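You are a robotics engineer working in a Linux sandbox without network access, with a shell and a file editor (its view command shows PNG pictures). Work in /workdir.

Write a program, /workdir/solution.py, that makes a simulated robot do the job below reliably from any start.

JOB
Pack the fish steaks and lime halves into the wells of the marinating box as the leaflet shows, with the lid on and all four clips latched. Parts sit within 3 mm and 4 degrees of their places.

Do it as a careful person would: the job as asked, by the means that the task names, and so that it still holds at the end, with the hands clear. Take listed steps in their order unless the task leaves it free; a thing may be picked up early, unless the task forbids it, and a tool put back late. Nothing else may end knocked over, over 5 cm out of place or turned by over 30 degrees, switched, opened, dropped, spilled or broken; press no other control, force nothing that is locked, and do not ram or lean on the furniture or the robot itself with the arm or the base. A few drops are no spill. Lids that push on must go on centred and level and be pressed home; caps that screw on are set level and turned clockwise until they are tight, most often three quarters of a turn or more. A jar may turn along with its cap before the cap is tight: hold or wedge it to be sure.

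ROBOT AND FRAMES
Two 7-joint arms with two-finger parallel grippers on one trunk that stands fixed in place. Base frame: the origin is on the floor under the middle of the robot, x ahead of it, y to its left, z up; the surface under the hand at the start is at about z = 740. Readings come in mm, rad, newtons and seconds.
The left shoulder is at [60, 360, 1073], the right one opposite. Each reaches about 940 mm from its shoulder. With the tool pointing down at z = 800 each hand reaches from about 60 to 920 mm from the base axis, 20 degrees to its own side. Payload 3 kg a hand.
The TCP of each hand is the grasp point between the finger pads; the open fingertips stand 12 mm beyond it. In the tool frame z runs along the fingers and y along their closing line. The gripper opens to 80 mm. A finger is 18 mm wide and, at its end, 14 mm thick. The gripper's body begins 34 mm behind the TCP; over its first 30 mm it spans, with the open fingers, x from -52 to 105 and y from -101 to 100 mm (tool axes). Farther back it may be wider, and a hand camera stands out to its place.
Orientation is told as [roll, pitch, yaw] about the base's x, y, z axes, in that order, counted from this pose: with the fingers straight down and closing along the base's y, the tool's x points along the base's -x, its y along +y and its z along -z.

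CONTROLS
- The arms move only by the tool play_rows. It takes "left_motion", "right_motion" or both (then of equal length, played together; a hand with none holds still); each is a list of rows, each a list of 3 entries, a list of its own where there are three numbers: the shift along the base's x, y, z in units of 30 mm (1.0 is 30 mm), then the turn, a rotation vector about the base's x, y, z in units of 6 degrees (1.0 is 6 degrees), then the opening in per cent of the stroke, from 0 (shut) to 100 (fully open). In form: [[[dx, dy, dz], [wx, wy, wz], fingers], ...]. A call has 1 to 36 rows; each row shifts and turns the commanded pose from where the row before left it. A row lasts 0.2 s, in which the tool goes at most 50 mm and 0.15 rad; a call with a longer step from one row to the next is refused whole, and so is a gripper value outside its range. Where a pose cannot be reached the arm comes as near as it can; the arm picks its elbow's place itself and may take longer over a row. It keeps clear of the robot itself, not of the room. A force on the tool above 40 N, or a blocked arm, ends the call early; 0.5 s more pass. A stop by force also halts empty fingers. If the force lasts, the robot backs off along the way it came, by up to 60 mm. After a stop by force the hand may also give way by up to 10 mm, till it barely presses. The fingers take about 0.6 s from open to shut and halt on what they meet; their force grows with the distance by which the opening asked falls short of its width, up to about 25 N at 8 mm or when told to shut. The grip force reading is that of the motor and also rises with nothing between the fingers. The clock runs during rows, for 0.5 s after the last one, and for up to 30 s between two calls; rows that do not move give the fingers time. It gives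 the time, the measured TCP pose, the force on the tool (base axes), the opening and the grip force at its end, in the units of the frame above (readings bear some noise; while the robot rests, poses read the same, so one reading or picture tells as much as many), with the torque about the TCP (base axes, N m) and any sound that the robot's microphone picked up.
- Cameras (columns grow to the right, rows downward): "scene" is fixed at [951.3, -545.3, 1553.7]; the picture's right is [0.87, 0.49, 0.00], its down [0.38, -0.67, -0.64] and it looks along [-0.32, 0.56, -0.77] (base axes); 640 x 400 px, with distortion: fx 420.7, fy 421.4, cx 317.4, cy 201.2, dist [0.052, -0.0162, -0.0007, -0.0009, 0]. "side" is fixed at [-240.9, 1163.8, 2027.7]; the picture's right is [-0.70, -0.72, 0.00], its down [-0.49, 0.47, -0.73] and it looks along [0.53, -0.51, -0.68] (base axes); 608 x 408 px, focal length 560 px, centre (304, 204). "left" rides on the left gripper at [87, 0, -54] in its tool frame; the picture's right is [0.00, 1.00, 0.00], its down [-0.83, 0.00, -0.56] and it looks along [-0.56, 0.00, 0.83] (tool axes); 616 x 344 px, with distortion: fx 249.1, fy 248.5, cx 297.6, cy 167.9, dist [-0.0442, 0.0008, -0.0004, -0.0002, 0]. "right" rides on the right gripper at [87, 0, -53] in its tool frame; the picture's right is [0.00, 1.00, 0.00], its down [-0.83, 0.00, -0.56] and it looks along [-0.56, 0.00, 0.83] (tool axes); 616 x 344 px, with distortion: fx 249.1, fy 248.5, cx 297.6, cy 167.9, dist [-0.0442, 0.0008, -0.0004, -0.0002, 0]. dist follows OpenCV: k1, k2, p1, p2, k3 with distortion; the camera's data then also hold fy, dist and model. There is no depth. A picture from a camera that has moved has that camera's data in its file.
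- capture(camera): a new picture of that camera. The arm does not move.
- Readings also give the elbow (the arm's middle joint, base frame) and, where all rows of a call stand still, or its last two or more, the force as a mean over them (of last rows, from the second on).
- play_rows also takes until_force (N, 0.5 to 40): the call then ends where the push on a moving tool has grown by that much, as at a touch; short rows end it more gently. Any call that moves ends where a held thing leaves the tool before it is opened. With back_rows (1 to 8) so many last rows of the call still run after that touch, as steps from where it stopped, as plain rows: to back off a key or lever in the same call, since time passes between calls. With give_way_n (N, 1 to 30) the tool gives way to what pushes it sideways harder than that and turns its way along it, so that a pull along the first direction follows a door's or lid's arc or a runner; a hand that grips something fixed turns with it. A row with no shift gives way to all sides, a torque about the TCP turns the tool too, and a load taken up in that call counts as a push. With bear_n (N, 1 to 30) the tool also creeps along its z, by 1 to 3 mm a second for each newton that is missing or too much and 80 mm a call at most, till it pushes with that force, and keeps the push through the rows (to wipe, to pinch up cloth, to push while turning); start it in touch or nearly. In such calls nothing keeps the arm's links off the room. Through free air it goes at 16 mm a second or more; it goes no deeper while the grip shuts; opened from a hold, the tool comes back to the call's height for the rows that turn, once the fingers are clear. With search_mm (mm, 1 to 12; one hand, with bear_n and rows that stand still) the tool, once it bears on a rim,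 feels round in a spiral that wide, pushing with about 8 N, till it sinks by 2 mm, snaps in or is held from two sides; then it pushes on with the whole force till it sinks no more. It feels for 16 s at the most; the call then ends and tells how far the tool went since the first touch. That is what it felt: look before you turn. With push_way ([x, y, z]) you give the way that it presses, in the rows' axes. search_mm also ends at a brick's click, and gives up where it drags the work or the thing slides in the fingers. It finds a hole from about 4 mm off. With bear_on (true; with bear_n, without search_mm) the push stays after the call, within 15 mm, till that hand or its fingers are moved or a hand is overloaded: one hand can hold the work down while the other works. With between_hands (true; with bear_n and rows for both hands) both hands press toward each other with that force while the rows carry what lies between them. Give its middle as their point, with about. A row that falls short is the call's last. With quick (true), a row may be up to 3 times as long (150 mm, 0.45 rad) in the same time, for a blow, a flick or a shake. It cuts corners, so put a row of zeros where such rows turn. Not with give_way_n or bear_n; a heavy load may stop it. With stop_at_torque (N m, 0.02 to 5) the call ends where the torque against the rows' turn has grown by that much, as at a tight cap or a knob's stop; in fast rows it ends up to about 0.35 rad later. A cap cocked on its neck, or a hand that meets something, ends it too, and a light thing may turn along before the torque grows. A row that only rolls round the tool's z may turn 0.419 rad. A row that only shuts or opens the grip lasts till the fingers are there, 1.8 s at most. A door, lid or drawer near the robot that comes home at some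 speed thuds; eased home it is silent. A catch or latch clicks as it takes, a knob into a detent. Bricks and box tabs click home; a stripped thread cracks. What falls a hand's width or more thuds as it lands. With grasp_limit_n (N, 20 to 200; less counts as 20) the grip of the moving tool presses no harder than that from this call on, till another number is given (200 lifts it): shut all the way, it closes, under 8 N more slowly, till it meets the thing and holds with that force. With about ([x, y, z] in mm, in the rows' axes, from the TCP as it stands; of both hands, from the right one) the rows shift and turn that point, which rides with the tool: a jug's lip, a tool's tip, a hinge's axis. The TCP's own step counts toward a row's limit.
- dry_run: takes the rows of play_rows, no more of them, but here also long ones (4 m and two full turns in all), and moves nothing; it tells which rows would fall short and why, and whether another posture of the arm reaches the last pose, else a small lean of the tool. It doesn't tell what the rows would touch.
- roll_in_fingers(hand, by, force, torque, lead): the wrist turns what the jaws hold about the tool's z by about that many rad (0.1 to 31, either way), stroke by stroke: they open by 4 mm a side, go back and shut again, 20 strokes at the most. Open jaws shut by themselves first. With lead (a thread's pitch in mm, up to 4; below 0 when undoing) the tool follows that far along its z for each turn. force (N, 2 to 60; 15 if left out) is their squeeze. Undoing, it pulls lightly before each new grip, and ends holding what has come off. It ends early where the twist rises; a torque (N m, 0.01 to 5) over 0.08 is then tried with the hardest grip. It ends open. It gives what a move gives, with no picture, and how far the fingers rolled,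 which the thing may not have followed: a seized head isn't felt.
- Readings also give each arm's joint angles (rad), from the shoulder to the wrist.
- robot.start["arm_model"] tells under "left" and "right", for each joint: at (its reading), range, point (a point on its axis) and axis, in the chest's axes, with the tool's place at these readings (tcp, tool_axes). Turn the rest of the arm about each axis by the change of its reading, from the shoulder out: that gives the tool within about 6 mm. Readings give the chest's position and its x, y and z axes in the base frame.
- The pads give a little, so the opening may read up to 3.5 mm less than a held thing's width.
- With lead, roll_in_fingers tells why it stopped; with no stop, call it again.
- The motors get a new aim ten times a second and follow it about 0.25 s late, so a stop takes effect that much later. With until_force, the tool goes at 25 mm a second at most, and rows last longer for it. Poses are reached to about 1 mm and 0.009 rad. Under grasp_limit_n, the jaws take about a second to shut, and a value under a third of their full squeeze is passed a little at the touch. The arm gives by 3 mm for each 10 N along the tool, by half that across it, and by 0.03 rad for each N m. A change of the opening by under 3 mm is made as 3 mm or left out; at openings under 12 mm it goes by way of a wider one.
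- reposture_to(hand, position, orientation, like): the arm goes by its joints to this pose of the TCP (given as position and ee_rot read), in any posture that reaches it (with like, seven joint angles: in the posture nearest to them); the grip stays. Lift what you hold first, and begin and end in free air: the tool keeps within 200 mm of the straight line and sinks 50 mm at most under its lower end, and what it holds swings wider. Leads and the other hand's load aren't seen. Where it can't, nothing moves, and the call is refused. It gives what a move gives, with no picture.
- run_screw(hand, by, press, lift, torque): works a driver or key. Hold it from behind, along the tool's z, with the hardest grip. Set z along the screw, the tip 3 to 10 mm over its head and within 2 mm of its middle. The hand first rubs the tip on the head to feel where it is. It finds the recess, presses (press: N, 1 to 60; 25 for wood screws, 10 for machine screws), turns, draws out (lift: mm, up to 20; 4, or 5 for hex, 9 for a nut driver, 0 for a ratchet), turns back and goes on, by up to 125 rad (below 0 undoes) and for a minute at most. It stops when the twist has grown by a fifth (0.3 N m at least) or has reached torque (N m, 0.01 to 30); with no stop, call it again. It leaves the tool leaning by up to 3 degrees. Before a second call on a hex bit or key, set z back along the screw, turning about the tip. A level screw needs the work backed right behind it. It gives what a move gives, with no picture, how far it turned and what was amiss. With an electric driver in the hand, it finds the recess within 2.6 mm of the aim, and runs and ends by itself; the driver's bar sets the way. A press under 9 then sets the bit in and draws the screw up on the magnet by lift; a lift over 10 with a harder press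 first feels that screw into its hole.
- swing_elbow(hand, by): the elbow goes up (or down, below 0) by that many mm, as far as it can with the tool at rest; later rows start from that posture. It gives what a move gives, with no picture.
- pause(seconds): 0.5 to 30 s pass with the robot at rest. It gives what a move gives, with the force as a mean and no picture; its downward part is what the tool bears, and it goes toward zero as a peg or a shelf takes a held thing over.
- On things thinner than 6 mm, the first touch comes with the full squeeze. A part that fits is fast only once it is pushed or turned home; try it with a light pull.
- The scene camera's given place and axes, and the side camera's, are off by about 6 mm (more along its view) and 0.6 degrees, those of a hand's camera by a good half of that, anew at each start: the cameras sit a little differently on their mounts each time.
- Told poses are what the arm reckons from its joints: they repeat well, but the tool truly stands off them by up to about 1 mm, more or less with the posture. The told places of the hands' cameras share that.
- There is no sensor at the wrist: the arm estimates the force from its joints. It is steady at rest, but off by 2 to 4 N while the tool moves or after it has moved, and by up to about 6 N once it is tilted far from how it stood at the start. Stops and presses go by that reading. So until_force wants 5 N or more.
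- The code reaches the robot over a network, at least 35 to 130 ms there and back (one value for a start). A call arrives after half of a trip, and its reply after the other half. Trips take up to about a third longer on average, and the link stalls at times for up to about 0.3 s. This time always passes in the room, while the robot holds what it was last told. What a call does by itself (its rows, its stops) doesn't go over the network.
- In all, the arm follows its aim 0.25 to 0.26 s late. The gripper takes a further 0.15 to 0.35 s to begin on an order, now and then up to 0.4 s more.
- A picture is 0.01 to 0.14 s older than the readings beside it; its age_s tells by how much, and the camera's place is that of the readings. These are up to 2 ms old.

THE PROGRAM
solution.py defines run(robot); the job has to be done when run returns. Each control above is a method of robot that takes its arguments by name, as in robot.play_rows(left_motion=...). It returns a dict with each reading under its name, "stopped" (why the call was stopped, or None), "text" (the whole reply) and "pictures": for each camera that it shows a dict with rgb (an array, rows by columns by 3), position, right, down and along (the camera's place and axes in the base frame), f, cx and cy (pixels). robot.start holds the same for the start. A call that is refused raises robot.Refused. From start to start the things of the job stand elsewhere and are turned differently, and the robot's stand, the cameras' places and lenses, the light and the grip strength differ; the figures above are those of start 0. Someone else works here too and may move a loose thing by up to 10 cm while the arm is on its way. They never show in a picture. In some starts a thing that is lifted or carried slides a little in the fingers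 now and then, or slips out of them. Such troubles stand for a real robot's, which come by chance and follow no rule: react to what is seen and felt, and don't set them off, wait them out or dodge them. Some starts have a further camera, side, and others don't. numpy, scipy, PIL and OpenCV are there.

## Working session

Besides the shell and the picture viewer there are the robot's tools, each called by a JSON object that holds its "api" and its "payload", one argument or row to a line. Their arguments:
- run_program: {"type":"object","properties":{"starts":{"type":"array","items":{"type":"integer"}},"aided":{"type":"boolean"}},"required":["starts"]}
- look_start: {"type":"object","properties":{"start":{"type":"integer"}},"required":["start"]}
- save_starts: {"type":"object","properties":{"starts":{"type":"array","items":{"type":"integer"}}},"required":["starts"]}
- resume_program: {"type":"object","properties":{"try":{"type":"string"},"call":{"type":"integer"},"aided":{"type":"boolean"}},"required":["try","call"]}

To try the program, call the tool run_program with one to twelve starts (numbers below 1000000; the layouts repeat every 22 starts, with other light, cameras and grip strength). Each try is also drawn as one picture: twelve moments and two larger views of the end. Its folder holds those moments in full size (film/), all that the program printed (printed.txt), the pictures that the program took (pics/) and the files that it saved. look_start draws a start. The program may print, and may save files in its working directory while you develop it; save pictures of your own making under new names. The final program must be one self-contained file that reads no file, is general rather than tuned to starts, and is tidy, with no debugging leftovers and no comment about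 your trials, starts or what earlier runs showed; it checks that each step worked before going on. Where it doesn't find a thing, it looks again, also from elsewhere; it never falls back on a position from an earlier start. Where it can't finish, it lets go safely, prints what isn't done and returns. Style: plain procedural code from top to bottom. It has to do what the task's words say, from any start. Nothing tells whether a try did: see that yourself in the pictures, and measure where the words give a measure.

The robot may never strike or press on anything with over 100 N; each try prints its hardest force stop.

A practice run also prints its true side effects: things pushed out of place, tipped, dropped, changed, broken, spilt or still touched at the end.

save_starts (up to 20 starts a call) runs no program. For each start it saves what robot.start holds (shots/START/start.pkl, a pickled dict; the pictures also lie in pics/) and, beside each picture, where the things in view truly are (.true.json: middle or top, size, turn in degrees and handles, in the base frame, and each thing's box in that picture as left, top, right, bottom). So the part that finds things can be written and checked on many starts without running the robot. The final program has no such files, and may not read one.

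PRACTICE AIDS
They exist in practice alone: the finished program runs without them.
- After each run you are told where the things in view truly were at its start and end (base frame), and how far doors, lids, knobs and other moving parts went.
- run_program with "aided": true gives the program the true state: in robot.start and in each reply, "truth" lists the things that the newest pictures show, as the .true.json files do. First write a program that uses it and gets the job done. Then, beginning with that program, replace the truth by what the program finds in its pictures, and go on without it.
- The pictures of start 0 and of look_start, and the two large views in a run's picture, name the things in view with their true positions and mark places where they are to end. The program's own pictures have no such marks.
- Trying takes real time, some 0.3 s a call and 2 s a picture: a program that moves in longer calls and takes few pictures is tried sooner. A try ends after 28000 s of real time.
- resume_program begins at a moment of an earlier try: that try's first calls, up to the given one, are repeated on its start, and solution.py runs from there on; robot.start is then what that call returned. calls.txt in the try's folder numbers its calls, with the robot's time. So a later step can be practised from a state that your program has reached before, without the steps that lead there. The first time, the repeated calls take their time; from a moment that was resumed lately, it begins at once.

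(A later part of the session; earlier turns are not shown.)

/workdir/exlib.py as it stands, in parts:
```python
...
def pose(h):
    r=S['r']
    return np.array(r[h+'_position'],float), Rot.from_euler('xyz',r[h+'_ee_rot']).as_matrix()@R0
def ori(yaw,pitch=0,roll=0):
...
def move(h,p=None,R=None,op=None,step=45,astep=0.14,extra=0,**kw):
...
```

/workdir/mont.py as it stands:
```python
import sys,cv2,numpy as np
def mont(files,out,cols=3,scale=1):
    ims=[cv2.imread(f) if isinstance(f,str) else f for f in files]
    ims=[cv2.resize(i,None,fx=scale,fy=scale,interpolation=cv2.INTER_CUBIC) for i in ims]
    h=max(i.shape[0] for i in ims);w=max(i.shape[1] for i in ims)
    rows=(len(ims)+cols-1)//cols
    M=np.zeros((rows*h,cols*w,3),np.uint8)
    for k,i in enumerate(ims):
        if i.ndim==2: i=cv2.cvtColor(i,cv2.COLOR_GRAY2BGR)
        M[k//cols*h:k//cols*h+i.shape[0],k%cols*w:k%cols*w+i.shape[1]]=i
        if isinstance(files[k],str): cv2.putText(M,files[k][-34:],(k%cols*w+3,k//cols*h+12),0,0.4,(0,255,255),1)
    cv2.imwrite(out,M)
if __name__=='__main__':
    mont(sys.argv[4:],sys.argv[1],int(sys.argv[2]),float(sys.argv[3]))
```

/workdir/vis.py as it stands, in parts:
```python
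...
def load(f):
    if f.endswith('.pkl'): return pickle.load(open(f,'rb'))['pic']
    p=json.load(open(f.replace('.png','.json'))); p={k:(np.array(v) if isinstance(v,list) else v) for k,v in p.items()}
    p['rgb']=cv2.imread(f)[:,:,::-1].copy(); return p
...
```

```bash
cd /workdir; mkdir -p src; cat > src/a_geometry.py <<'E'
"""Pack the marinating box in the leaflet's order: four steaks, the deck, two lime halves,
four more steaks, the lid, the four clips.

The left hand does the packing; the right hand fetches steaks that the left cannot reach.
Things are found with the hand cameras, by colour first and then by fitting their edges.

A pose is [x, y, z, yaw, tilt about x, tilt about y] in mm and degrees. A thing's origin is the
middle of its underside and its x runs along its length. A hand's origin is its TCP, with z up
along the fingers, y along the closing line and x pointing away from the camera.
"""
import itertools

import cv2
import numpy as np

TABLE = 740.0
BOX_FLOOR, DECK_SEAT, LID_SEAT, RIM = 6.0, 32.0, 60.0, 66.0  # heights in the box
RIM_HALF = np.array([126.5, 91.5])
DECK_FLOOR = 4.0
WELLS = [(73.0, 43.0), (73.0, -43.0), (-73.0, 43.0), (-73.0, -43.0)]
LIME_WELLS = [(0.0, 55.0), (0.0, -55.0)]
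CLIPS = [(0, 133.0), (180, 133.0), (90, 98.0), (270, 98.0)]  # bearing and distance of each hinge
HINGE_HEIGHT, CLIP_OPEN, CLIP_WIDTH = 33.0, 70.0, 30.0

STATE = {}  # the robot, its last reply, and each hand's aim, opening and camera calibration
THINGS = []  # one dict for each thing: kind, pose, packed


# ---------------------------------------------------------------- geometry

def make_pose(x, y, z, yaw=0.0, tilt=(0.0, 0.0)):
    return np.array([x, y, z, yaw, *tilt], float)


def unit(degrees):
    return np.array([np.cos(np.radians(degrees)), np.sin(np.radians(degrees))])


def bearing(vector):
    return np.degrees(np.arctan2(vector[1], vector[0]))


def wrap(degrees, period=360.0):
    return (degrees + period / 2) % period - period / 2


def apart(a, b):
    return np.hypot(a[0] - b[0], a[1] - b[1])


def raised(pose, by):
    return pose + make_pose(0, 0, by)


def lean(toward, degrees):
    """The tilt that leans a top toward the given bearing."""
    return degrees * unit(toward + 90)


def rotation(vector):
    return cv2.Rodrigues(np.radians(np.array(vector, float)))[0]


def turn_of(matrix):
    return np.degrees(cv2.Rodrigues(np.ascontiguousarray(matrix))[0].ravel())


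def frame(pose):
    matrix = np.eye(4)
    matrix[:3, :3] = rotation([pose[4], pose[5], 0]) @ rotation([0, 0, pose[3]])
    matrix[:3, 3] = pose[:3]
    return matrix


def pose_of(matrix, yaw_near=0.0):
    up = matrix[:3, 2]
    tilt = lean(bearing(up), np.degrees(np.arctan2(np.hypot(up[0], up[1]), up[2])))
    yaw = bearing(rotation([*-tilt, 0]) @ matrix[:3, 0])
    return make_pose(*matrix[:3, 3], yaw_near + wrap(yaw - yaw_near), tilt)


def compose(outer, inner):
    return pose_of(frame(outer) @ frame(inner), outer[3] + inner[3])


def inverse(pose):
    return pose_of(np.linalg.inv(frame(pose)), -pose[3])


def to_world(pose, points):
    return np.asarray(points, float) @ frame(pose)[:3, :3].T + pose[:3]


def to_local(pose, points):
    return (np.asarray(points, float) - pose[:3]) @ frame(pose)[:3, :3]


def at_height(points, z):
    return np.concatenate([points, np.full(points.shape[:-1] + (1,), float(z))], -1)


def oval(a, b, count, middle=(0, 0)):
    """Points round an ellipse, and their outward normals."""
    round_ = unit((np.arange(count) + 0.5) * 360 / count).T
    normals = round_ / (a, b)
    return round_ * (a, b) + middle, normals / np.linalg.norm(normals, axis=1, keepdims=True)


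def rectangle(a, b, corner, spacing):
    """Points along a rectangle's sides, short of its corners, and their outward normals."""
    points, normals = [], []
    for angle, out, half in ((0, a, b), (90, b, a), (180, a, b), (270, b, a)):
        for along in np.linspace(corner - half, half - corner, int(2 * half / spacing)):
            points.append(out * unit(angle) + along * unit(angle + 90))
            normals.append(unit(angle))
    return np.array(points), np.array(normals)


def clip_point(clip, angle, along, out=0.0, across=0.0):
    """A point on a clip that stands open by angle, in the box's frame."""
    side, distance = clip
    cos, sin = unit(angle)
    flat = (distance + along * sin + out * cos) * unit(side) + across * unit(side + 90)
    return np.array([*flat, HINGE_HEIGHT + along * cos - out * sin])


def things_of(kind, packed=None):
    return [t for t in THINGS if t["kind"] == kind and packed in (None, t["packed"])]


def the(kind):
    return things_of(kind)[0]


E
cat > src/b_vision.py <<'E'
# ---------------------------------------------------------------- what things look like

PALE, FLESH, BLUE, ZEST, ANY_COLOUR = range(5)  # what falls off across an edge


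def edge_rows(outline, shade, levels, hole=False):
    """Edge samples: three points, a normal, the side that shows and the shade.

    levels holds (growth, height) pairs of the outline. The camera sees the outermost of them,
    or the innermost where the outline is that of a hole.
    """
    points, normals = outline
    levels = (levels * 3)[:3]
    choices = [at_height(points + growth * normals, z) for growth, z in levels]
    outward = at_height(-normals if hole else normals, 0)
    return np.hstack(choices + [outward, np.full((len(points), 1), shade)])


def band_rows(outline, shade, width, heights):
    """Both edges of a narrow band along an outline."""
    return np.vstack([edge_rows(outline, shade, [(side * width / 2, z) for z in heights], side < 0)
                      for side in (1, -1)])


RIM_EDGES = band_rows(rectangle(*RIM_HALF, 14, 5), PALE, 2.6, [RIM - 0.4])
RING_EDGES = np.vstack([band_rows(oval(44, 31, 44, well), PALE, 2.8, [10]) for well in WELLS])
EDGES = {
    "box": np.vstack([RIM_EDGES, RING_EDGES]),
    "deck": np.vstack([edge_rows(rectangle(123.5, 88.5, 14, 6), PALE, [(0, 3.5), (0, 1)])]
                      + [edge_rows(oval(42.5, 29.5, 44, well), PALE, [(-1, 4.5), (0, 9)], True)
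                         for well in WELLS]),
    "lid": np.vstack([band_rows(rectangle(122, 87, 12, 5), BLUE, 3, [0, 6]),
                      edge_rows(oval(14, 14, 32), BLUE, [(0, 31), (0, 10)])]),
    "steak": np.vstack([edge_rows(oval(38, 24, 64), FLESH, [(-0.3, 16), (-1.5, 18)]),
                        edge_rows(oval(38, 24, 64), ANY_COLOUR, [(0, 16), (-1.2, 18), (-0.3, 1.5)])]),
    "lime": edge_rows(oval(17.8, 17.8, 48), ZEST, [(0, 20), (-1.5, 11), (-5, 4)]),
}


def in_oval(x, y, a, b):
    return (x / a) ** 2 + (y / b) ** 2 < 1


def in_rectangle(x, y, a, b):
    return (abs(x) < a) & (abs(y) < b)


def pattern(kind, x, y):
    """A thing seen from above: (height, colour, where it shows, where it does not)."""
    if kind == "steak":
        return [(18, "flesh", in_oval(x, y, 36, 22), in_oval(x, y, 49, 35) & ~in_oval(x, y, 40, 26))]
    if kind == "lime":
        return [(20, "lime", in_oval(x, y, 16, 16), in_oval(x, y, 30, 30) & ~in_oval(x, y, 21, 21))]
    if kind == "deck":
        wells = in_oval(abs(x) - WELLS[0][0], abs(y) - WELLS[0][1], 41, 28)
        plate = in_rectangle(x, y, 123, 88) & ~wells
        return [(6, "marinade", wells, plate), (4, "white", plate, in_rectangle(x, y, 135, 100) & ~plate)]
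    if kind == "lid":
        seal = in_rectangle(x, y, 124.5, 89.5) & ~in_rectangle(x, y, 119.5, 84.5)
        knob = in_oval(x, y, 14, 14)
        return [(3, "blue", seal, in_rectangle(x, y, 135, 100) & ~seal),
                (21, "blue", knob, in_oval(x, y, 40, 40) & ~knob)]
    if kind == "box":
        inside = in_rectangle(x, y, *RIM_HALF)
        around = in_rectangle(x, y, *(RIM_HALF + 15)) & ~inside
        clips = in_rectangle(abs(x) - 158, y, 13, 15) | in_rectangle(x, abs(y) - 123, 15, 13)
        return [(RIM, "warm", inside, around), (45, "blue", clips, in_rectangle(x, y, 185, 150) & ~clips)]
    sheet = in_rectangle(x - 20, y, 20, 210)
    return [(0, "white", sheet, in_rectangle(x + 15, y, 15, 210)),
            (0, "table", in_rectangle(x - 5, y, 35, 260) & ~sheet, sheet)]


PATTERN_RADIUS = {"steak": 50, "lime": 31, "deck": 170, "lid": 170, "box": 240, "leaflet": 265}


# ---------------------------------------------------------------- pictures

def table_gain(pictures):
    """Channel gains that bring the green table top to a standard colour."""
    pixels = np.vstack([cv2.blur(p["rgb"].astype(np.float32), (7, 7))[::3, ::3].reshape(-1, 3)
                        for p in pictures]) + 0.5
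    red, blue = np.log(pixels[:, ::2] / pixels[:, 1:2]).T
    green = (abs(red + blue + 0.45) < 0.16) & (abs(red - blue) < 0.5) & (pixels[:, 1] > 35)
    return (np.array([0.8, 1.0, 0.82]) / np.median(pixels[green if green.any() else ...], 0)).astype(np.float32)


def develop(view):
    """Add the colour masks and the edge shades to a view."""
    if "shades" in view:
        return view
    rgb = cv2.GaussianBlur(view["rgb"] * STATE["gain"][view["hand"]], (0, 0), 0.8)
    r, g, b = rgb.transpose(2, 0, 1)
    red, blue = np.log((r + 0.02) / (g + 0.02)), np.log((b + 0.02) / (g + 0.02))
    view["masks"] = {
        "flesh": (red > 0.13) & (red < 0.5) & (blue > -0.62) & (g > 0.25),
        "lime": (red > -0.3) & (red < 0.08) & (blue < -0.36) & (g > 0.45),
        "marinade": red > 0.45,
        "white": (abs(red) < 0.1) & (abs(blue + 0.09) < 0.12) & (g > 0.85),
        "blue": blue - red > 0.25,
        "warm": (red > 0.12) | ((red > -0.06) & (g > 0.9)),
        "table": (abs(red + 0.23) < 0.11) & (abs(blue + 0.2) < 0.1),
    }
    flesh = cv2.morphologyEx(np.clip(np.minimum(r - g, g - 0.5 * r), -0.03, None), cv2.MORPH_OPEN,
                             cv2.getStructuringElement(cv2.MORPH_ELLIPSE, (5, 5)))
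    view["shades"] = np.dstack([b, 3 * flesh, b - r, g - 1.15 * b])
    view["balanced"] = rgb
    return view


def camera_of(view):
    """The camera's true place, and its axes as rows: right, down, along."""
    mount = STATE["mount"][view["hand"]]
    axes = np.array([view["right"], view["down"], view["along"]])
    return view["position"] + mount[:3] @ axes, rotation(mount[3:]) @ axes


def project(view, points):
    """Pixels of points; points far off the camera's axis land outside of the picture."""
    place, axes = camera_of(view)
    seen = (points - place) @ axes.T
    depth = np.maximum(seen[..., 2], 1.0)
    x, y = np.clip(seen[..., 0] / depth, -1.8, 1.8), np.clip(seen[..., 1] / depth, -1.5, 1.5)
    k1, k2, p1, p2, k3 = view.get("dist", np.zeros(5))
    r2 = x * x + y * y
    radial = 1 + r2 * (k1 + r2 * (k2 + r2 * k3))
    u = x * radial + 2 * p1 * x * y + p2 * (r2 + 2 * x * x)
    v = y * radial + p1 * (r2 + 2 * y * y) + 2 * p2 * x * y
    return np.stack([u * view["f"] + view["cx"], v * view.get("fy", view["f"]) + view["cy"]], -1)


def sample(image, pixels):
    return cv2.remap(image.astype(np.float32, copy=False), pixels.astype(np.float32), None, cv2.INTER_LINEAR)


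def open_area(view):
    """The part of a picture that is clear of its border and of the fingers."""
    area = np.zeros(view["rgb"].shape[:2], np.float32)
    area[4:-4, 4:-4] = 1
    for side in (1, -1):
        corners = [(x, side * (view["opening"] / 2 + y), z) for x in (-13, 13)
                   for y, z in ((-2, -15), (17, -15), (-2, 7), (8, 34), (32, 34))]
        pixels = project(view, to_world(view["hand_pose"], corners))
        cv2.fillConvexPoly(area, cv2.convexHull(pixels.astype(np.int32)), 0)
    return area


def visible(view, points):
    """Whether points are in the picture, and hidden by neither the fingers nor the box's walls."""
    shown = sample(open_area(view), project(view, points)) > 0.99
    for box in things_of("box"):
        local, eye = to_local(box["pose"], points), to_local(box["pose"], camera_of(view)[0])
        up = np.clip((RIM - 2 - local[..., 2:]) / np.maximum(eye[2] - local[..., 2:], 1), 0, 1)
        inside = [(abs((local + share * up * (eye - local))[..., :2]) < RIM_HALF).all(-1)
                  for share in (0, 0.5, 1)]
        shown &= (inside[0] == inside[1]) & (inside[0] == inside[2])
    return shown


def colour_map(views, colour, points):
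    """For each point: 1 where the views show that colour, -1 where they show another, else 0."""
    votes, count = 0.0, 0.0
    for view in views:
        shown = visible(view, points)
        votes = votes + shown * (2 * sample(develop(view)["masks"][colour], project(view, points)) - 1)
        count = count + shown
    return (votes / np.maximum(count, 1)).astype(np.float32)


def spot(kind, views, around, radius, count=1):
    """Rough poses, standing at the height of around, where the views match a kind's pattern.

    Gives (score, pose) pairs, the best first; a score of 1 is a perfect match in full view.
    """
    size = PATTERN_RADIUS[kind]
    cell = 3.0 if radius + size > 320 else 2.0
    half, reach = int(size / cell), int(radius / cell)
    grid = np.moveaxis(np.mgrid[-half - reach:half + reach + 1, -half - reach:half + reach + 1], 0, -1) * cell
    patch = grid[reach:reach + 2 * half + 1, reach:reach + 2 * half + 1]
    maps = [colour_map(views, colour, at_height(grid + around[:2], around[2] + height))
            for height, colour, _, _ in pattern(kind, *np.zeros((2, 1)))]
    best, best_yaw = np.full((2, 2 * reach + 1, 2 * reach + 1), -1.0)
    yaws = {"lime": [0], "steak": range(0, 180, 10), "leaflet": range(-30, 31, 2)}.get(kind, range(0, 180, 2))
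    for yaw in yaws:
        score = 0.0
        for seen, (_, _, yes, no) in zip(maps, pattern(kind, patch @ unit(yaw), patch @ unit(yaw + 90))):
            weights = (yes / yes.sum() - no / no.sum()) / (2 * len(maps))
            score = score + cv2.matchTemplate(seen, weights.astype(np.float32), cv2.TM_CCORR)
        best_yaw[score > best] = yaw
        best = np.maximum(best, score)
    places = grid[half:-half, half:-half] + around[:2]
    found = []
    for _ in range(count):
        peak = np.unravel_index(best.argmax(), best.shape)
        found.append((best[peak], make_pose(*places[peak], around[2], best_yaw[peak])))
        best[np.linalg.norm(places - places[peak], axis=-1) < 0.88 * size] = -1
    return found


# ---------------------------------------------------------------- fitting edges

def edges_of(thing):
    if thing["kind"] == "box" and things_of("deck", packed=True):
        return RIM_EDGES
    return EDGES[thing["kind"]]


def match_edges(view, thing, span):
    """Search across each visible edge sample, span pixels to either side.

    Gives the samples in the thing's frame, their normals in the picture, the pixels found and
    whether the edge there is distinct.
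    """
    rows, pose = edges_of(thing), thing["pose"]
    choices, outward, shade = rows[:, :9].reshape(-1, 3, 3), rows[:, 9:12], rows[:, 12].astype(int)
    pixels = project(view, to_world(pose, choices))
    along = project(view, to_world(pose, choices[:, 0] + 0.1 * np.cross([0, 0, 1], outward))) - pixels[:, 0]
    normals = along[:, ::-1] * (-1, 1) / np.maximum(np.linalg.norm(along, axis=1, keepdims=True), 1e-9)
    outermost = np.arange(len(rows)), np.einsum("nkj,nj->nk", pixels, normals).argmax(1)
    points, pixels = choices[outermost], pixels[outermost]
    keep = visible(view, to_world(pose, points)[None])[0] & ((shade != ANY_COLOUR) | (span <= 3))
    if not keep.any():
        return points[keep], normals[keep], pixels[keep], keep[keep]
    points, pixels, normals, shade = points[keep], pixels[keep], normals[keep], shade[keep]

    steps = np.arange(-span - 1.5, span + 1.6, 0.5)
    lines = [pixels[:, None] + normals[:, None] * steps[:, None] + aside * normals[:, None, ::-1] * (1, -1)
             for aside in (-1.5, 0, 1.5)]
    shades = np.mean([sample(develop(view)["shades"], line) for line in lines], 0)
    colours = np.mean([sample(view["balanced"], line) for line in lines], 0)
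    falls = np.dstack([shades[:, :-4] - shades[:, 4:], np.linalg.norm(colours[:, :-4] - colours[:, 4:], axis=2)])
    each = np.arange(len(points))
    clear = sample(open_area(view), lines[1][:, 2:-2]) > 0
    fall, steps = falls[each, :, shade] * clear, steps[3:-3]
    before, here, after = fall[:, :-2], fall[:, 1:-1], fall[:, 2:]
    merit = np.sqrt(np.maximum(here, 0)) * (here >= before) * (here > after) * (1 - 0.5 * (steps / span) ** 2)
    peak = each, merit.argmax(1)
    bend = np.minimum(before[peak] - 2 * here[peak] + after[peak], -1e-6)
    offset = steps[peak[1]] + np.clip(0.25 * (before[peak] - after[peak]) / bend, -0.5, 0.5)
    return points, normals, pixels + normals * offset[:, None], (here[peak] > 0.04) & (merit[peak] > 0)


def fit(things, views, freedom, spans=(8, 6, 4, 3, 2.5, 2.5), mount_freedom=0.0):
    """Move the things, and the camera on its mount, till their edges lie on those in the views.

    freedom tells how far each number of a pose may be expected to move. Gives for each thing
    the share of its visible edge that matches, and the share of its edge that is visible.
    """
    unknowns = [thing["pose"] for thing in things] + [STATE["mount"][views[0]["hand"]]]
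    scale = np.concatenate([freedom] * len(things) + [mount_freedom * np.array([4, 4, 4, 0.4, 0.4, 0.4])])
    moved = np.zeros(len(scale))
    pairs = list(itertools.product(things, views))
    for span in spans:
        matches = [match_edges(view, thing, span) for thing, view in pairs]
        distinct = np.concatenate([match[3] for match in matches])
        misfit = edge_misfit(pairs, matches)
        slopes = np.zeros((len(misfit), len(scale)))
        for k in np.flatnonzero(scale):
            unknowns[k // 6][k % 6] += 0.01
            slopes[:, k] = (edge_misfit(pairs, matches) - misfit) / 0.01 * scale[k]
            unknowns[k // 6][k % 6] -= 0.01
        step = np.zeros(len(scale))
        for width in (span / 2, span / 3, span / 4, span / 4):
            weights = 0.5 * distinct / (1 + ((misfit + slopes @ step) / width) ** 2) ** 2
            step = -np.linalg.solve(slopes.T * weights @ slopes + np.eye(len(scale)),
                                    slopes.T * weights @ misfit + moved)
        moved += step
        for unknown, change in zip(unknowns, (step * scale).reshape(-1, 6)):
            unknown += change
    good = distinct & (abs(edge_misfit(pairs, matches)) < 1.2)
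    owner = np.concatenate([np.full(len(match[0]), k // len(views)) for k, match in enumerate(matches)])
    return [(good[owner == k].sum() / max((owner == k).sum(), 1), (owner == k).sum() / len(edges_of(thing)))
            for k, thing in enumerate(things)]


def edge_misfit(pairs, matches):
    return np.concatenate([((project(view, to_world(thing["pose"], points)) - found) * normals).sum(1)
                           for (thing, view), (points, normals, found, _) in zip(pairs, matches)])


E
cat > off.py <<'E'
import glob,pickle,json,time,sys
exec(''.join(open(f).read() for f in sorted(glob.glob('/workdir/src/*.py'))))
from mont import mont
from scipy.spatial.transform import Rotation as Rot
np.set_printoptions(precision=2,suppress=True,linewidth=200)
def reset():
    STATE.update(mount={h:np.zeros(6) for h in('left','right')},gain={}); THINGS.clear()
def mkview(pic,r,h):
    T=np.eye(4);T[:3,:3]=Rot.from_euler('xyz',r[h+'_ee_rot']).as_matrix();T[:3,3]=r[h+'_position']
    return dict(pic,hand=h,opening=r[h+'_opening'],hand_pose=pose_of(T))
def oldview(f,h='left'):
    d=pickle.load(open(f,'rb')); return mkview(d['pic'],d['r'],h)
def new(kind,*p,packed=False):
    return dict(kind=kind,pose=make_pose(*p),packed=packed)
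def draw(view,things,s=2,crop=None):
    im=cv2.resize(np.clip(view['rgb']*STATE['gain'][view['hand']]*150,0,255).astype(np.uint8)[:,:,::-1],None,fx=s,fy=s,interpolation=cv2.INTER_CUBIC)
    for t in things:
        P,N,F,ok=match_edges(view,t,2.5); U=project(view,to_world(t['pose'],P))
        for u,f,o,n in zip(U,F,ok,N):
            g=o and abs((u-f)@n)<1.2
            cv2.circle(im,tuple(np.round((u+.5)*s-.5).astype(int).tolist()),1,(0,255,0) if g else (255,0,255),-1)
    if crop:
        c=(project(view,things[0]['pose'][:3]+[0,0,10])*s).astype(int); im=np.pad(im,((crop,crop),(crop,crop),(0,0)));c=np.clip(c,0,[616*s,344*s]); im=im[c[1]:c[1]+2*crop,c[0]:c[0]+2*crop]
    return np.ascontiguousarray(im)
E
cat > t1.py <<'E'
from off import *
reset(); E='runs/004_start2/';D='runs/006_start2/'
V=[oldview(E+n+'.pkl') for n in('box0','box1','box2')]+[oldview(D+n+'.pkl') for n in('g0','g1')]
STATE['gain']['left']=table_gain([oldview(E+n+'.pkl') for n in('box0','deck0','lid0')])
t=time.time();f=spot('box',V[:1],make_pose(500,300,740),200);print(f,time.time()-t)
box=dict(kind='box',pose=f[0][1],packed=False);THINGS.append(box)
t=time.time();print(fit([box],V,[9,9,0,9,0,0],(12,10,8,6,4,3,2.5,2.5),1),box['pose'],STATE['mount'],time.time()-t)
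ims=[]
for v in V:
    b=dict(box,pose=box['pose'].copy()); print(fit([b],[v],[9,9,3,9,0,0]),b['pose'])
ims+= [draw(V[1],[box],1.5)]
for kind,n,p in (('deck',E+'deck1',(351,603,740)),('deck',D+'deck_a',(351,603,740)),('deck',D+'deck_b',(351,603,740)),('deck',D+'deck_c',(493,288,818)),('deck',D+'deck_e',(493,288,772)),('lid',E+'lid0',(654,608,740)),('lid',D+'lid_a',(654,608,740)),('lid',D+'lid_b',(654,608,740)),('lid',D+'lid_c',(493,288,819)),('lid',D+'lid_f',(494,288,800))):
    v=oldview(n+'.pkl'); s,q=spot(kind,[v],make_pose(*p),30)[0]; t=dict(kind=kind,pose=q.copy()); print(n,round(s,2),q[:4],np.array(fit([t],[v],[9,9,3,9,2,2])),t['pose'])
    if n[-2:] in('_c',) or n[-1]=='f': ims.append(draw(v,[t],1.5))
mont(ims,'tmp/m.png',2); ims=[]
for kind,n,p in (('steak','d0',(578,285,809)),('steak','d1',(411,293,809)),('steak','g0',(579,284,746)),('steak','g1',(411,294,746)),('lime','lime_a0',(259,179,744)),('lime','lime_b0',(259,179,840)),('lime','lime_c0',(469,338,795)),('lime','lime_d1',(519,240,776))):
    v=oldview(D+n+'.pkl'); s,q=spot(kind,[v],make_pose(*p),30)[0]; t=dict(kind=kind,pose=q.copy())
    if n[0]=='d': t['pose'][4:]=v['hand_pose'][4:]
    print(n,round(s,2),q[:4],np.array(fit([t],[v],[9,9,3,9,1,1])),t['pose']); ims.append(draw(v,[t],3,240))
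mont(ims,'tmp/m2.png',4)
E
python3 t1.py
```

```text
[(np.float64(0.8262602090835571), array([494., 288., 740.,  28.,   0.,   0.]))] 0.4874684810638428
[(np.float64(0.8402777777777778), np.float64(3.5172413793103448))] [492.84 288.88 740.    27.     0.     0.  ] {'left': array([ 1.03, -0.66,  0.89, -0.22,  0.04,  0.01]), 'right': array([0., 0., 0., 0., 0., 0.])} 0.2608067989349365
[(np.float64(0.9448698315467075), np.float64(0.9382183908045977))] [492.75 288.89 740.21  27.02   0.     0.  ]
[(np.float64(0.9328968903436988), np.float64(0.8778735632183908))] [492.8  288.81 739.93  27.01   0.     0.  ]
[(np.float64(0.7971311475409836), np.float64(0.7011494252873564))] [493.12 289.35 739.56  26.91   0.     0.  ]
[(np.float64(0.777027027027027), np.float64(0.42528735632183906))] [492.71 288.85 740.04  26.85   0.     0.  ]
[(np.float64(0.6982543640897756), np.float64(0.5761494252873564))] [492.99 288.94 739.92  27.06   0.     0.  ]
runs/004_start2/deck1 0.79 [349. 603. 740.  68.] [[0.92 0.86]] [349.14 602.99 739.87  67.86  -0.04  -0.24]
runs/006_start2/deck_a 0.7 [349. 603. 740.  68.] [[0.84 0.72]] [349.01 603.11 740.11  67.9   -0.01  -0.12]
runs/006_start2/deck_b 0.55 [349. 603. 740.  68.] [[0.75 0.55]] [349.12 603.06 740.11  67.8   -0.05  -0.17]
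runs/006_start2/deck_c 0.52 [493. 288. 818.  26.] [[0.77 0.54]] [492.04 288.58 817.77  26.88  -0.19  -0.34]
runs/006_start2/deck_e 0.75 [493. 288. 772.  26.] [[0.9  0.88]] [492.16 288.42 771.46  26.93   0.01  -0.06]
runs/004_start2/lid0 0.84 [652. 608. 740.   2.] [[0.62 0.86]] [652.94 607.27 740.75   1.37   0.06  -0.06]
runs/006_start2/lid_a 0.67 [656. 608. 740.   2.] [[0.87 0.54]] [652.25 607.58 739.88   1.23   0.09  -0.23]
runs/006_start2/lid_b 0.41 [640. 608. 740.   2.] [[0.64 0.41]] [652.96 607.88 740.14   1.2   -0.39   0.06]
runs/006_start2/lid_c 0.43 [483. 284. 819.  26.] [[0.84 0.42]] [492.13 288.28 818.69  27.6   -0.27   0.08]
runs/006_start2/lid_f 0.85 [492. 288. 800.  28.] [[0.91 0.84]] [492.39 288.5  801.51  27.29  -0.2   -0.49]
d0 0.57 [574. 285. 809.  20.] [[0.61 0.69]] [573.32 283.36 809.46  19.89  -7.22  -3.65]
d1 0.54 [407. 289. 809.  50.] [[0.51 0.71]] [409.25 290.91 807.96  36.33   6.85   3.62]
g0 0.8 [575. 282. 746.  30.] [[0.58 1.  ]] [575.06 283.15 746.81  24.51   0.18  -0.33]
g1 0.85 [409. 292. 746.  30.] [[0.64 0.95]] [410.78 293.44 743.79  29.34  -0.07   0.12]
lime_a0 0.89 [259. 181. 744.   0.] [[1. 1.]] [257.83 182.25 746.76   0.01  -0.21   0.02]
lime_b0 0.52 [259. 187. 840.   0.] [[0.52 0.52]] [258.22 190.7  843.59   0.04  -0.23   0.03]
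lime_c0 0.57 [465. 346. 795.   0.] [[0.8  0.62]] [467.96 338.12 792.74  -0.08   0.15   0.08]
lime_d1 1.0 [517. 242. 776.   0.] [[0.98 1.  ]] [516.43 242.22 779.05   0.01  -0.15  -0.1 ]
```

View /workdir/tmp/m2.png

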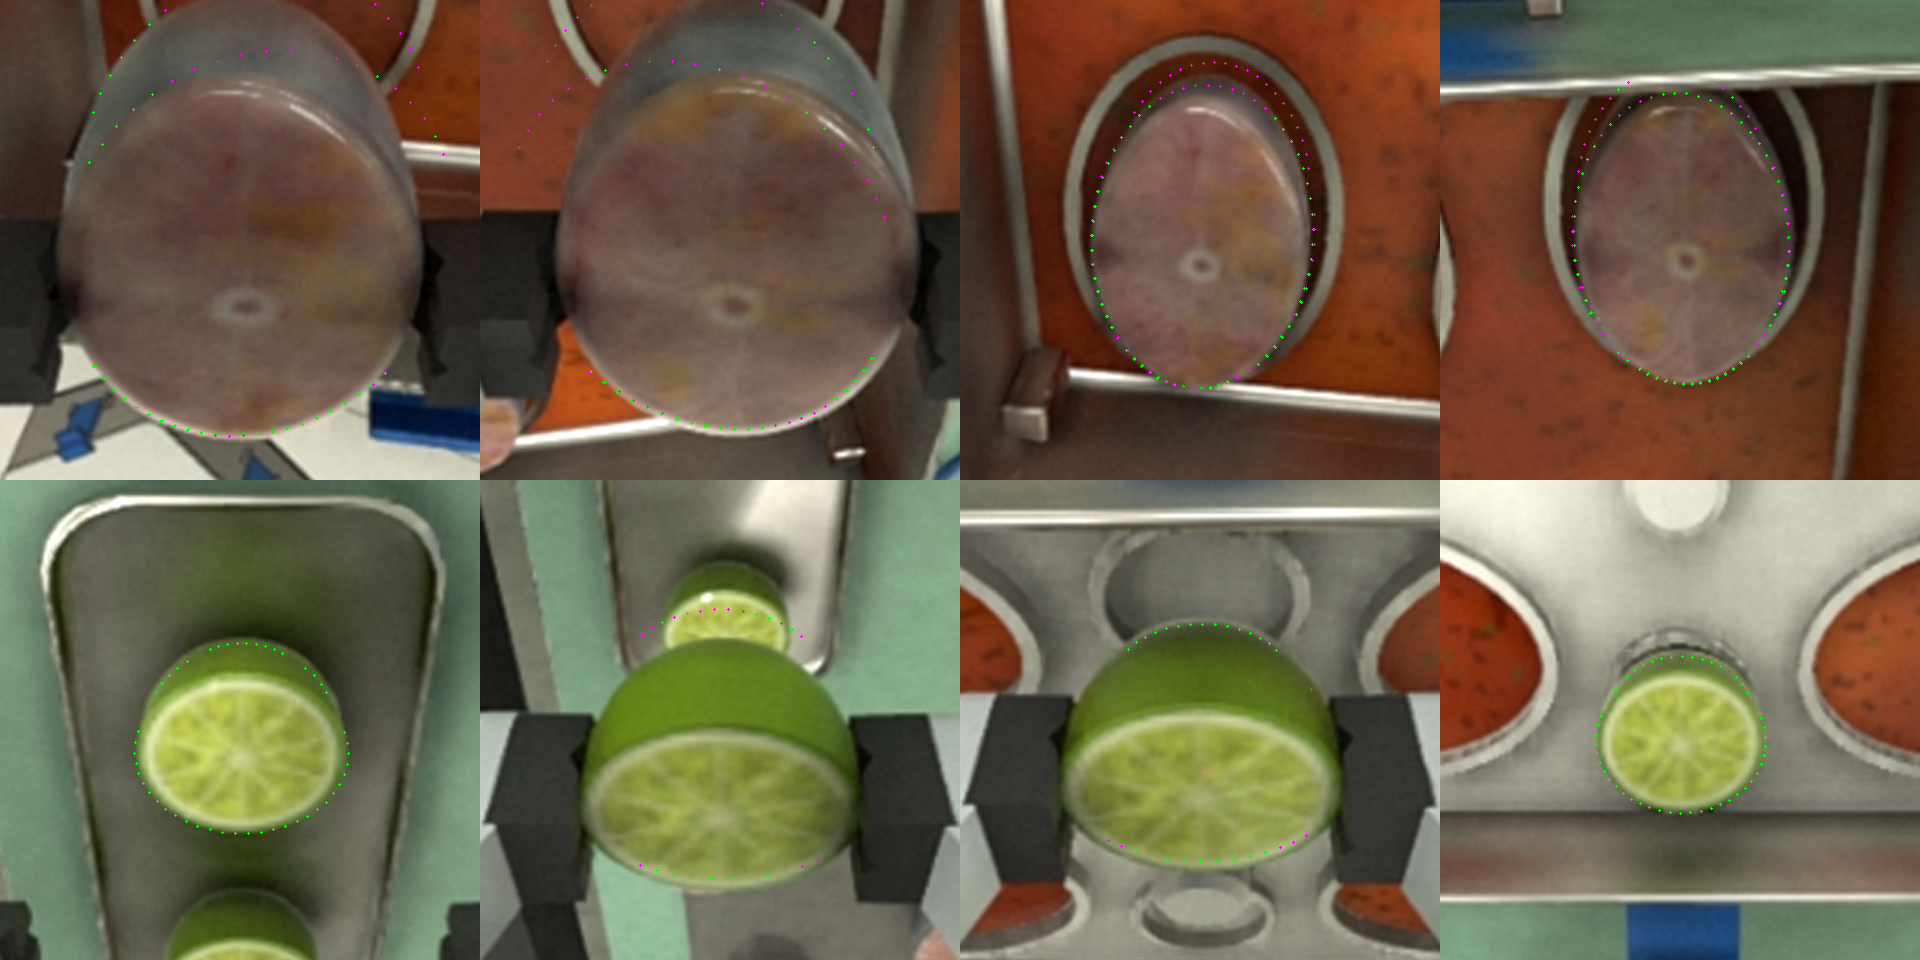

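```bash
cd /workdir && ls && ls src runs && cat src/a_geometry.py
```

```text
col.py
ex1.py
ex2.py
ex3.py
ex4.py
ex5.py
exlib.py
mont.py
off.py
pics
runs
shots
solution.py
src
start0
t1.py
tmp
tr.py
vis.py
runs:
003_start1
004_start2
005_start2
006_start2
007_start2
008_start0

src:
a_geometry.py
b_vision.py
"""Pack the marinating box in the leaflet's order: four steaks, the deck, two lime halves,
four more steaks, the lid, the four clips.

The left hand does the packing; the right hand fetches steaks that the left cannot reach.
Things are found with the hand cameras, by colour first and then by fitting their edges.

A pose is [x, y, z, yaw, tilt about x, tilt about y] in mm and degrees. A thing's origin is the
middle of its underside and its x runs along its length. A hand's origin is its TCP, with z up
along the fingers, y along the closing line and x pointing away from the camera.
"""
import itertools

import cv2
import numpy as np

TABLE = 740.0
BOX_FLOOR, DECK_SEAT, LID_SEAT, RIM = 6.0, 32.0, 60.0, 66.0  # heights in the box
RIM_HALF = np.array([126.5, 91.5])
DECK_FLOOR = 4.0
WELLS = [(73.0, 43.0), (73.0, -43.0), (-73.0, 43.0), (-73.0, -43.0)]
LIME_WELLS = [(0.0, 55.0), (0.0, -55.0)]
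CLIPS = [(0, 133.0), (180, 133.0), (90, 98.0), (270, 98.0)]  # bearing and distance of each hinge
HINGE_HEIGHT, CLIP_OPEN, CLIP_WIDTH = 33.0, 70.0, 30.0

STATE = {}  # the robot, its last reply, and each hand's aim, opening and camera calibration
THINGS = []  # one dict for each thing: kind, pose, packed


# ---------------------------------------------------------------- geometry

def make_pose(x, y, z, yaw=0.0, tilt=(0.0, 0.0)):
    return np.array([x, y, z, yaw, *tilt], float)


def unit(degrees):
    return np.array([np.cos(np.radians(degrees)), np.sin(np.radians(degrees))])


def bearing(vector):
    return np.degrees(np.arctan2(vector[1], vector[0]))


def wrap(degrees, period=360.0):
    return (degrees + period / 2) % period - period / 2


def apart(a, b):
    return np.hypot(a[0] - b[0], a[1] - b[1])


def raised(pose, by):
    return pose + make_pose(0, 0, by)


def lean(toward, degrees):
    """The tilt that leans a top toward the given bearing."""
    return degrees * unit(toward + 90)


def rotation(vector):
    return cv2.Rodrigues(np.radians(np.array(vector, float)))[0]


def turn_of(matrix):
    return np.degrees(cv2.Rodrigues(np.ascontiguousarray(matrix))[0].ravel())


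def frame(pose):
    matrix = np.eye(4)
    matrix[:3, :3] = rotation([pose[4], pose[5], 0]) @ rotation([0, 0, pose[3]])
    matrix[:3, 3] = pose[:3]
    return matrix


def pose_of(matrix, yaw_near=0.0):
    up = matrix[:3, 2]
    tilt = lean(bearing(up), np.degrees(np.arctan2(np.hypot(up[0], up[1]), up[2])))
    yaw = bearing(rotation([*-tilt, 0]) @ matrix[:3, 0])
    return make_pose(*matrix[:3, 3], yaw_near + wrap(yaw - yaw_near), tilt)


def compose(outer, inner):
    return pose_of(frame(outer) @ frame(inner), outer[3] + inner[3])


def inverse(pose):
    return pose_of(np.linalg.inv(frame(pose)), -pose[3])


def to_world(pose, points):
    return np.asarray(points, float) @ frame(pose)[:3, :3].T + pose[:3]


def to_local(pose, points):
    return (np.asarray(points, float) - pose[:3]) @ frame(pose)[:3, :3]


def at_height(points, z):
    return np.concatenate([points, np.full(points.shape[:-1] + (1,), float(z))], -1)


def oval(a, b, count, middle=(0, 0)):
    """Points round an ellipse, and their outward normals."""
    round_ = unit((np.arange(count) + 0.5) * 360 / count).T
    normals = round_ / (a, b)
    return round_ * (a, b) + middle, normals / np.linalg.norm(normals, axis=1, keepdims=True)


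def rectangle(a, b, corner, spacing):
    """Points along a rectangle's sides, short of its corners, and their outward normals."""
    points, normals = [], []
    for angle, out, half in ((0, a, b), (90, b, a), (180, a, b), (270, b, a)):
        for along in np.linspace(corner - half, half - corner, int(2 * half / spacing)):
            points.append(out * unit(angle) + along * unit(angle + 90))
            normals.append(unit(angle))
    return np.array(points), np.array(normals)


def clip_point(clip, angle, along, out=0.0, across=0.0):
    """A point on a clip that stands open by angle, in the box's frame."""
    side, distance = clip
    cos, sin = unit(angle)
    flat = (distance + along * sin + out * cos) * unit(side) + across * unit(side + 90)
    return np.array([*flat, HINGE_HEIGHT + along * cos - out * sin])


def things_of(kind, packed=None):
    return [t for t in THINGS if t["kind"] == kind and packed in (None, t["packed"])]


def the(kind):
    return things_of(kind)[0]
```

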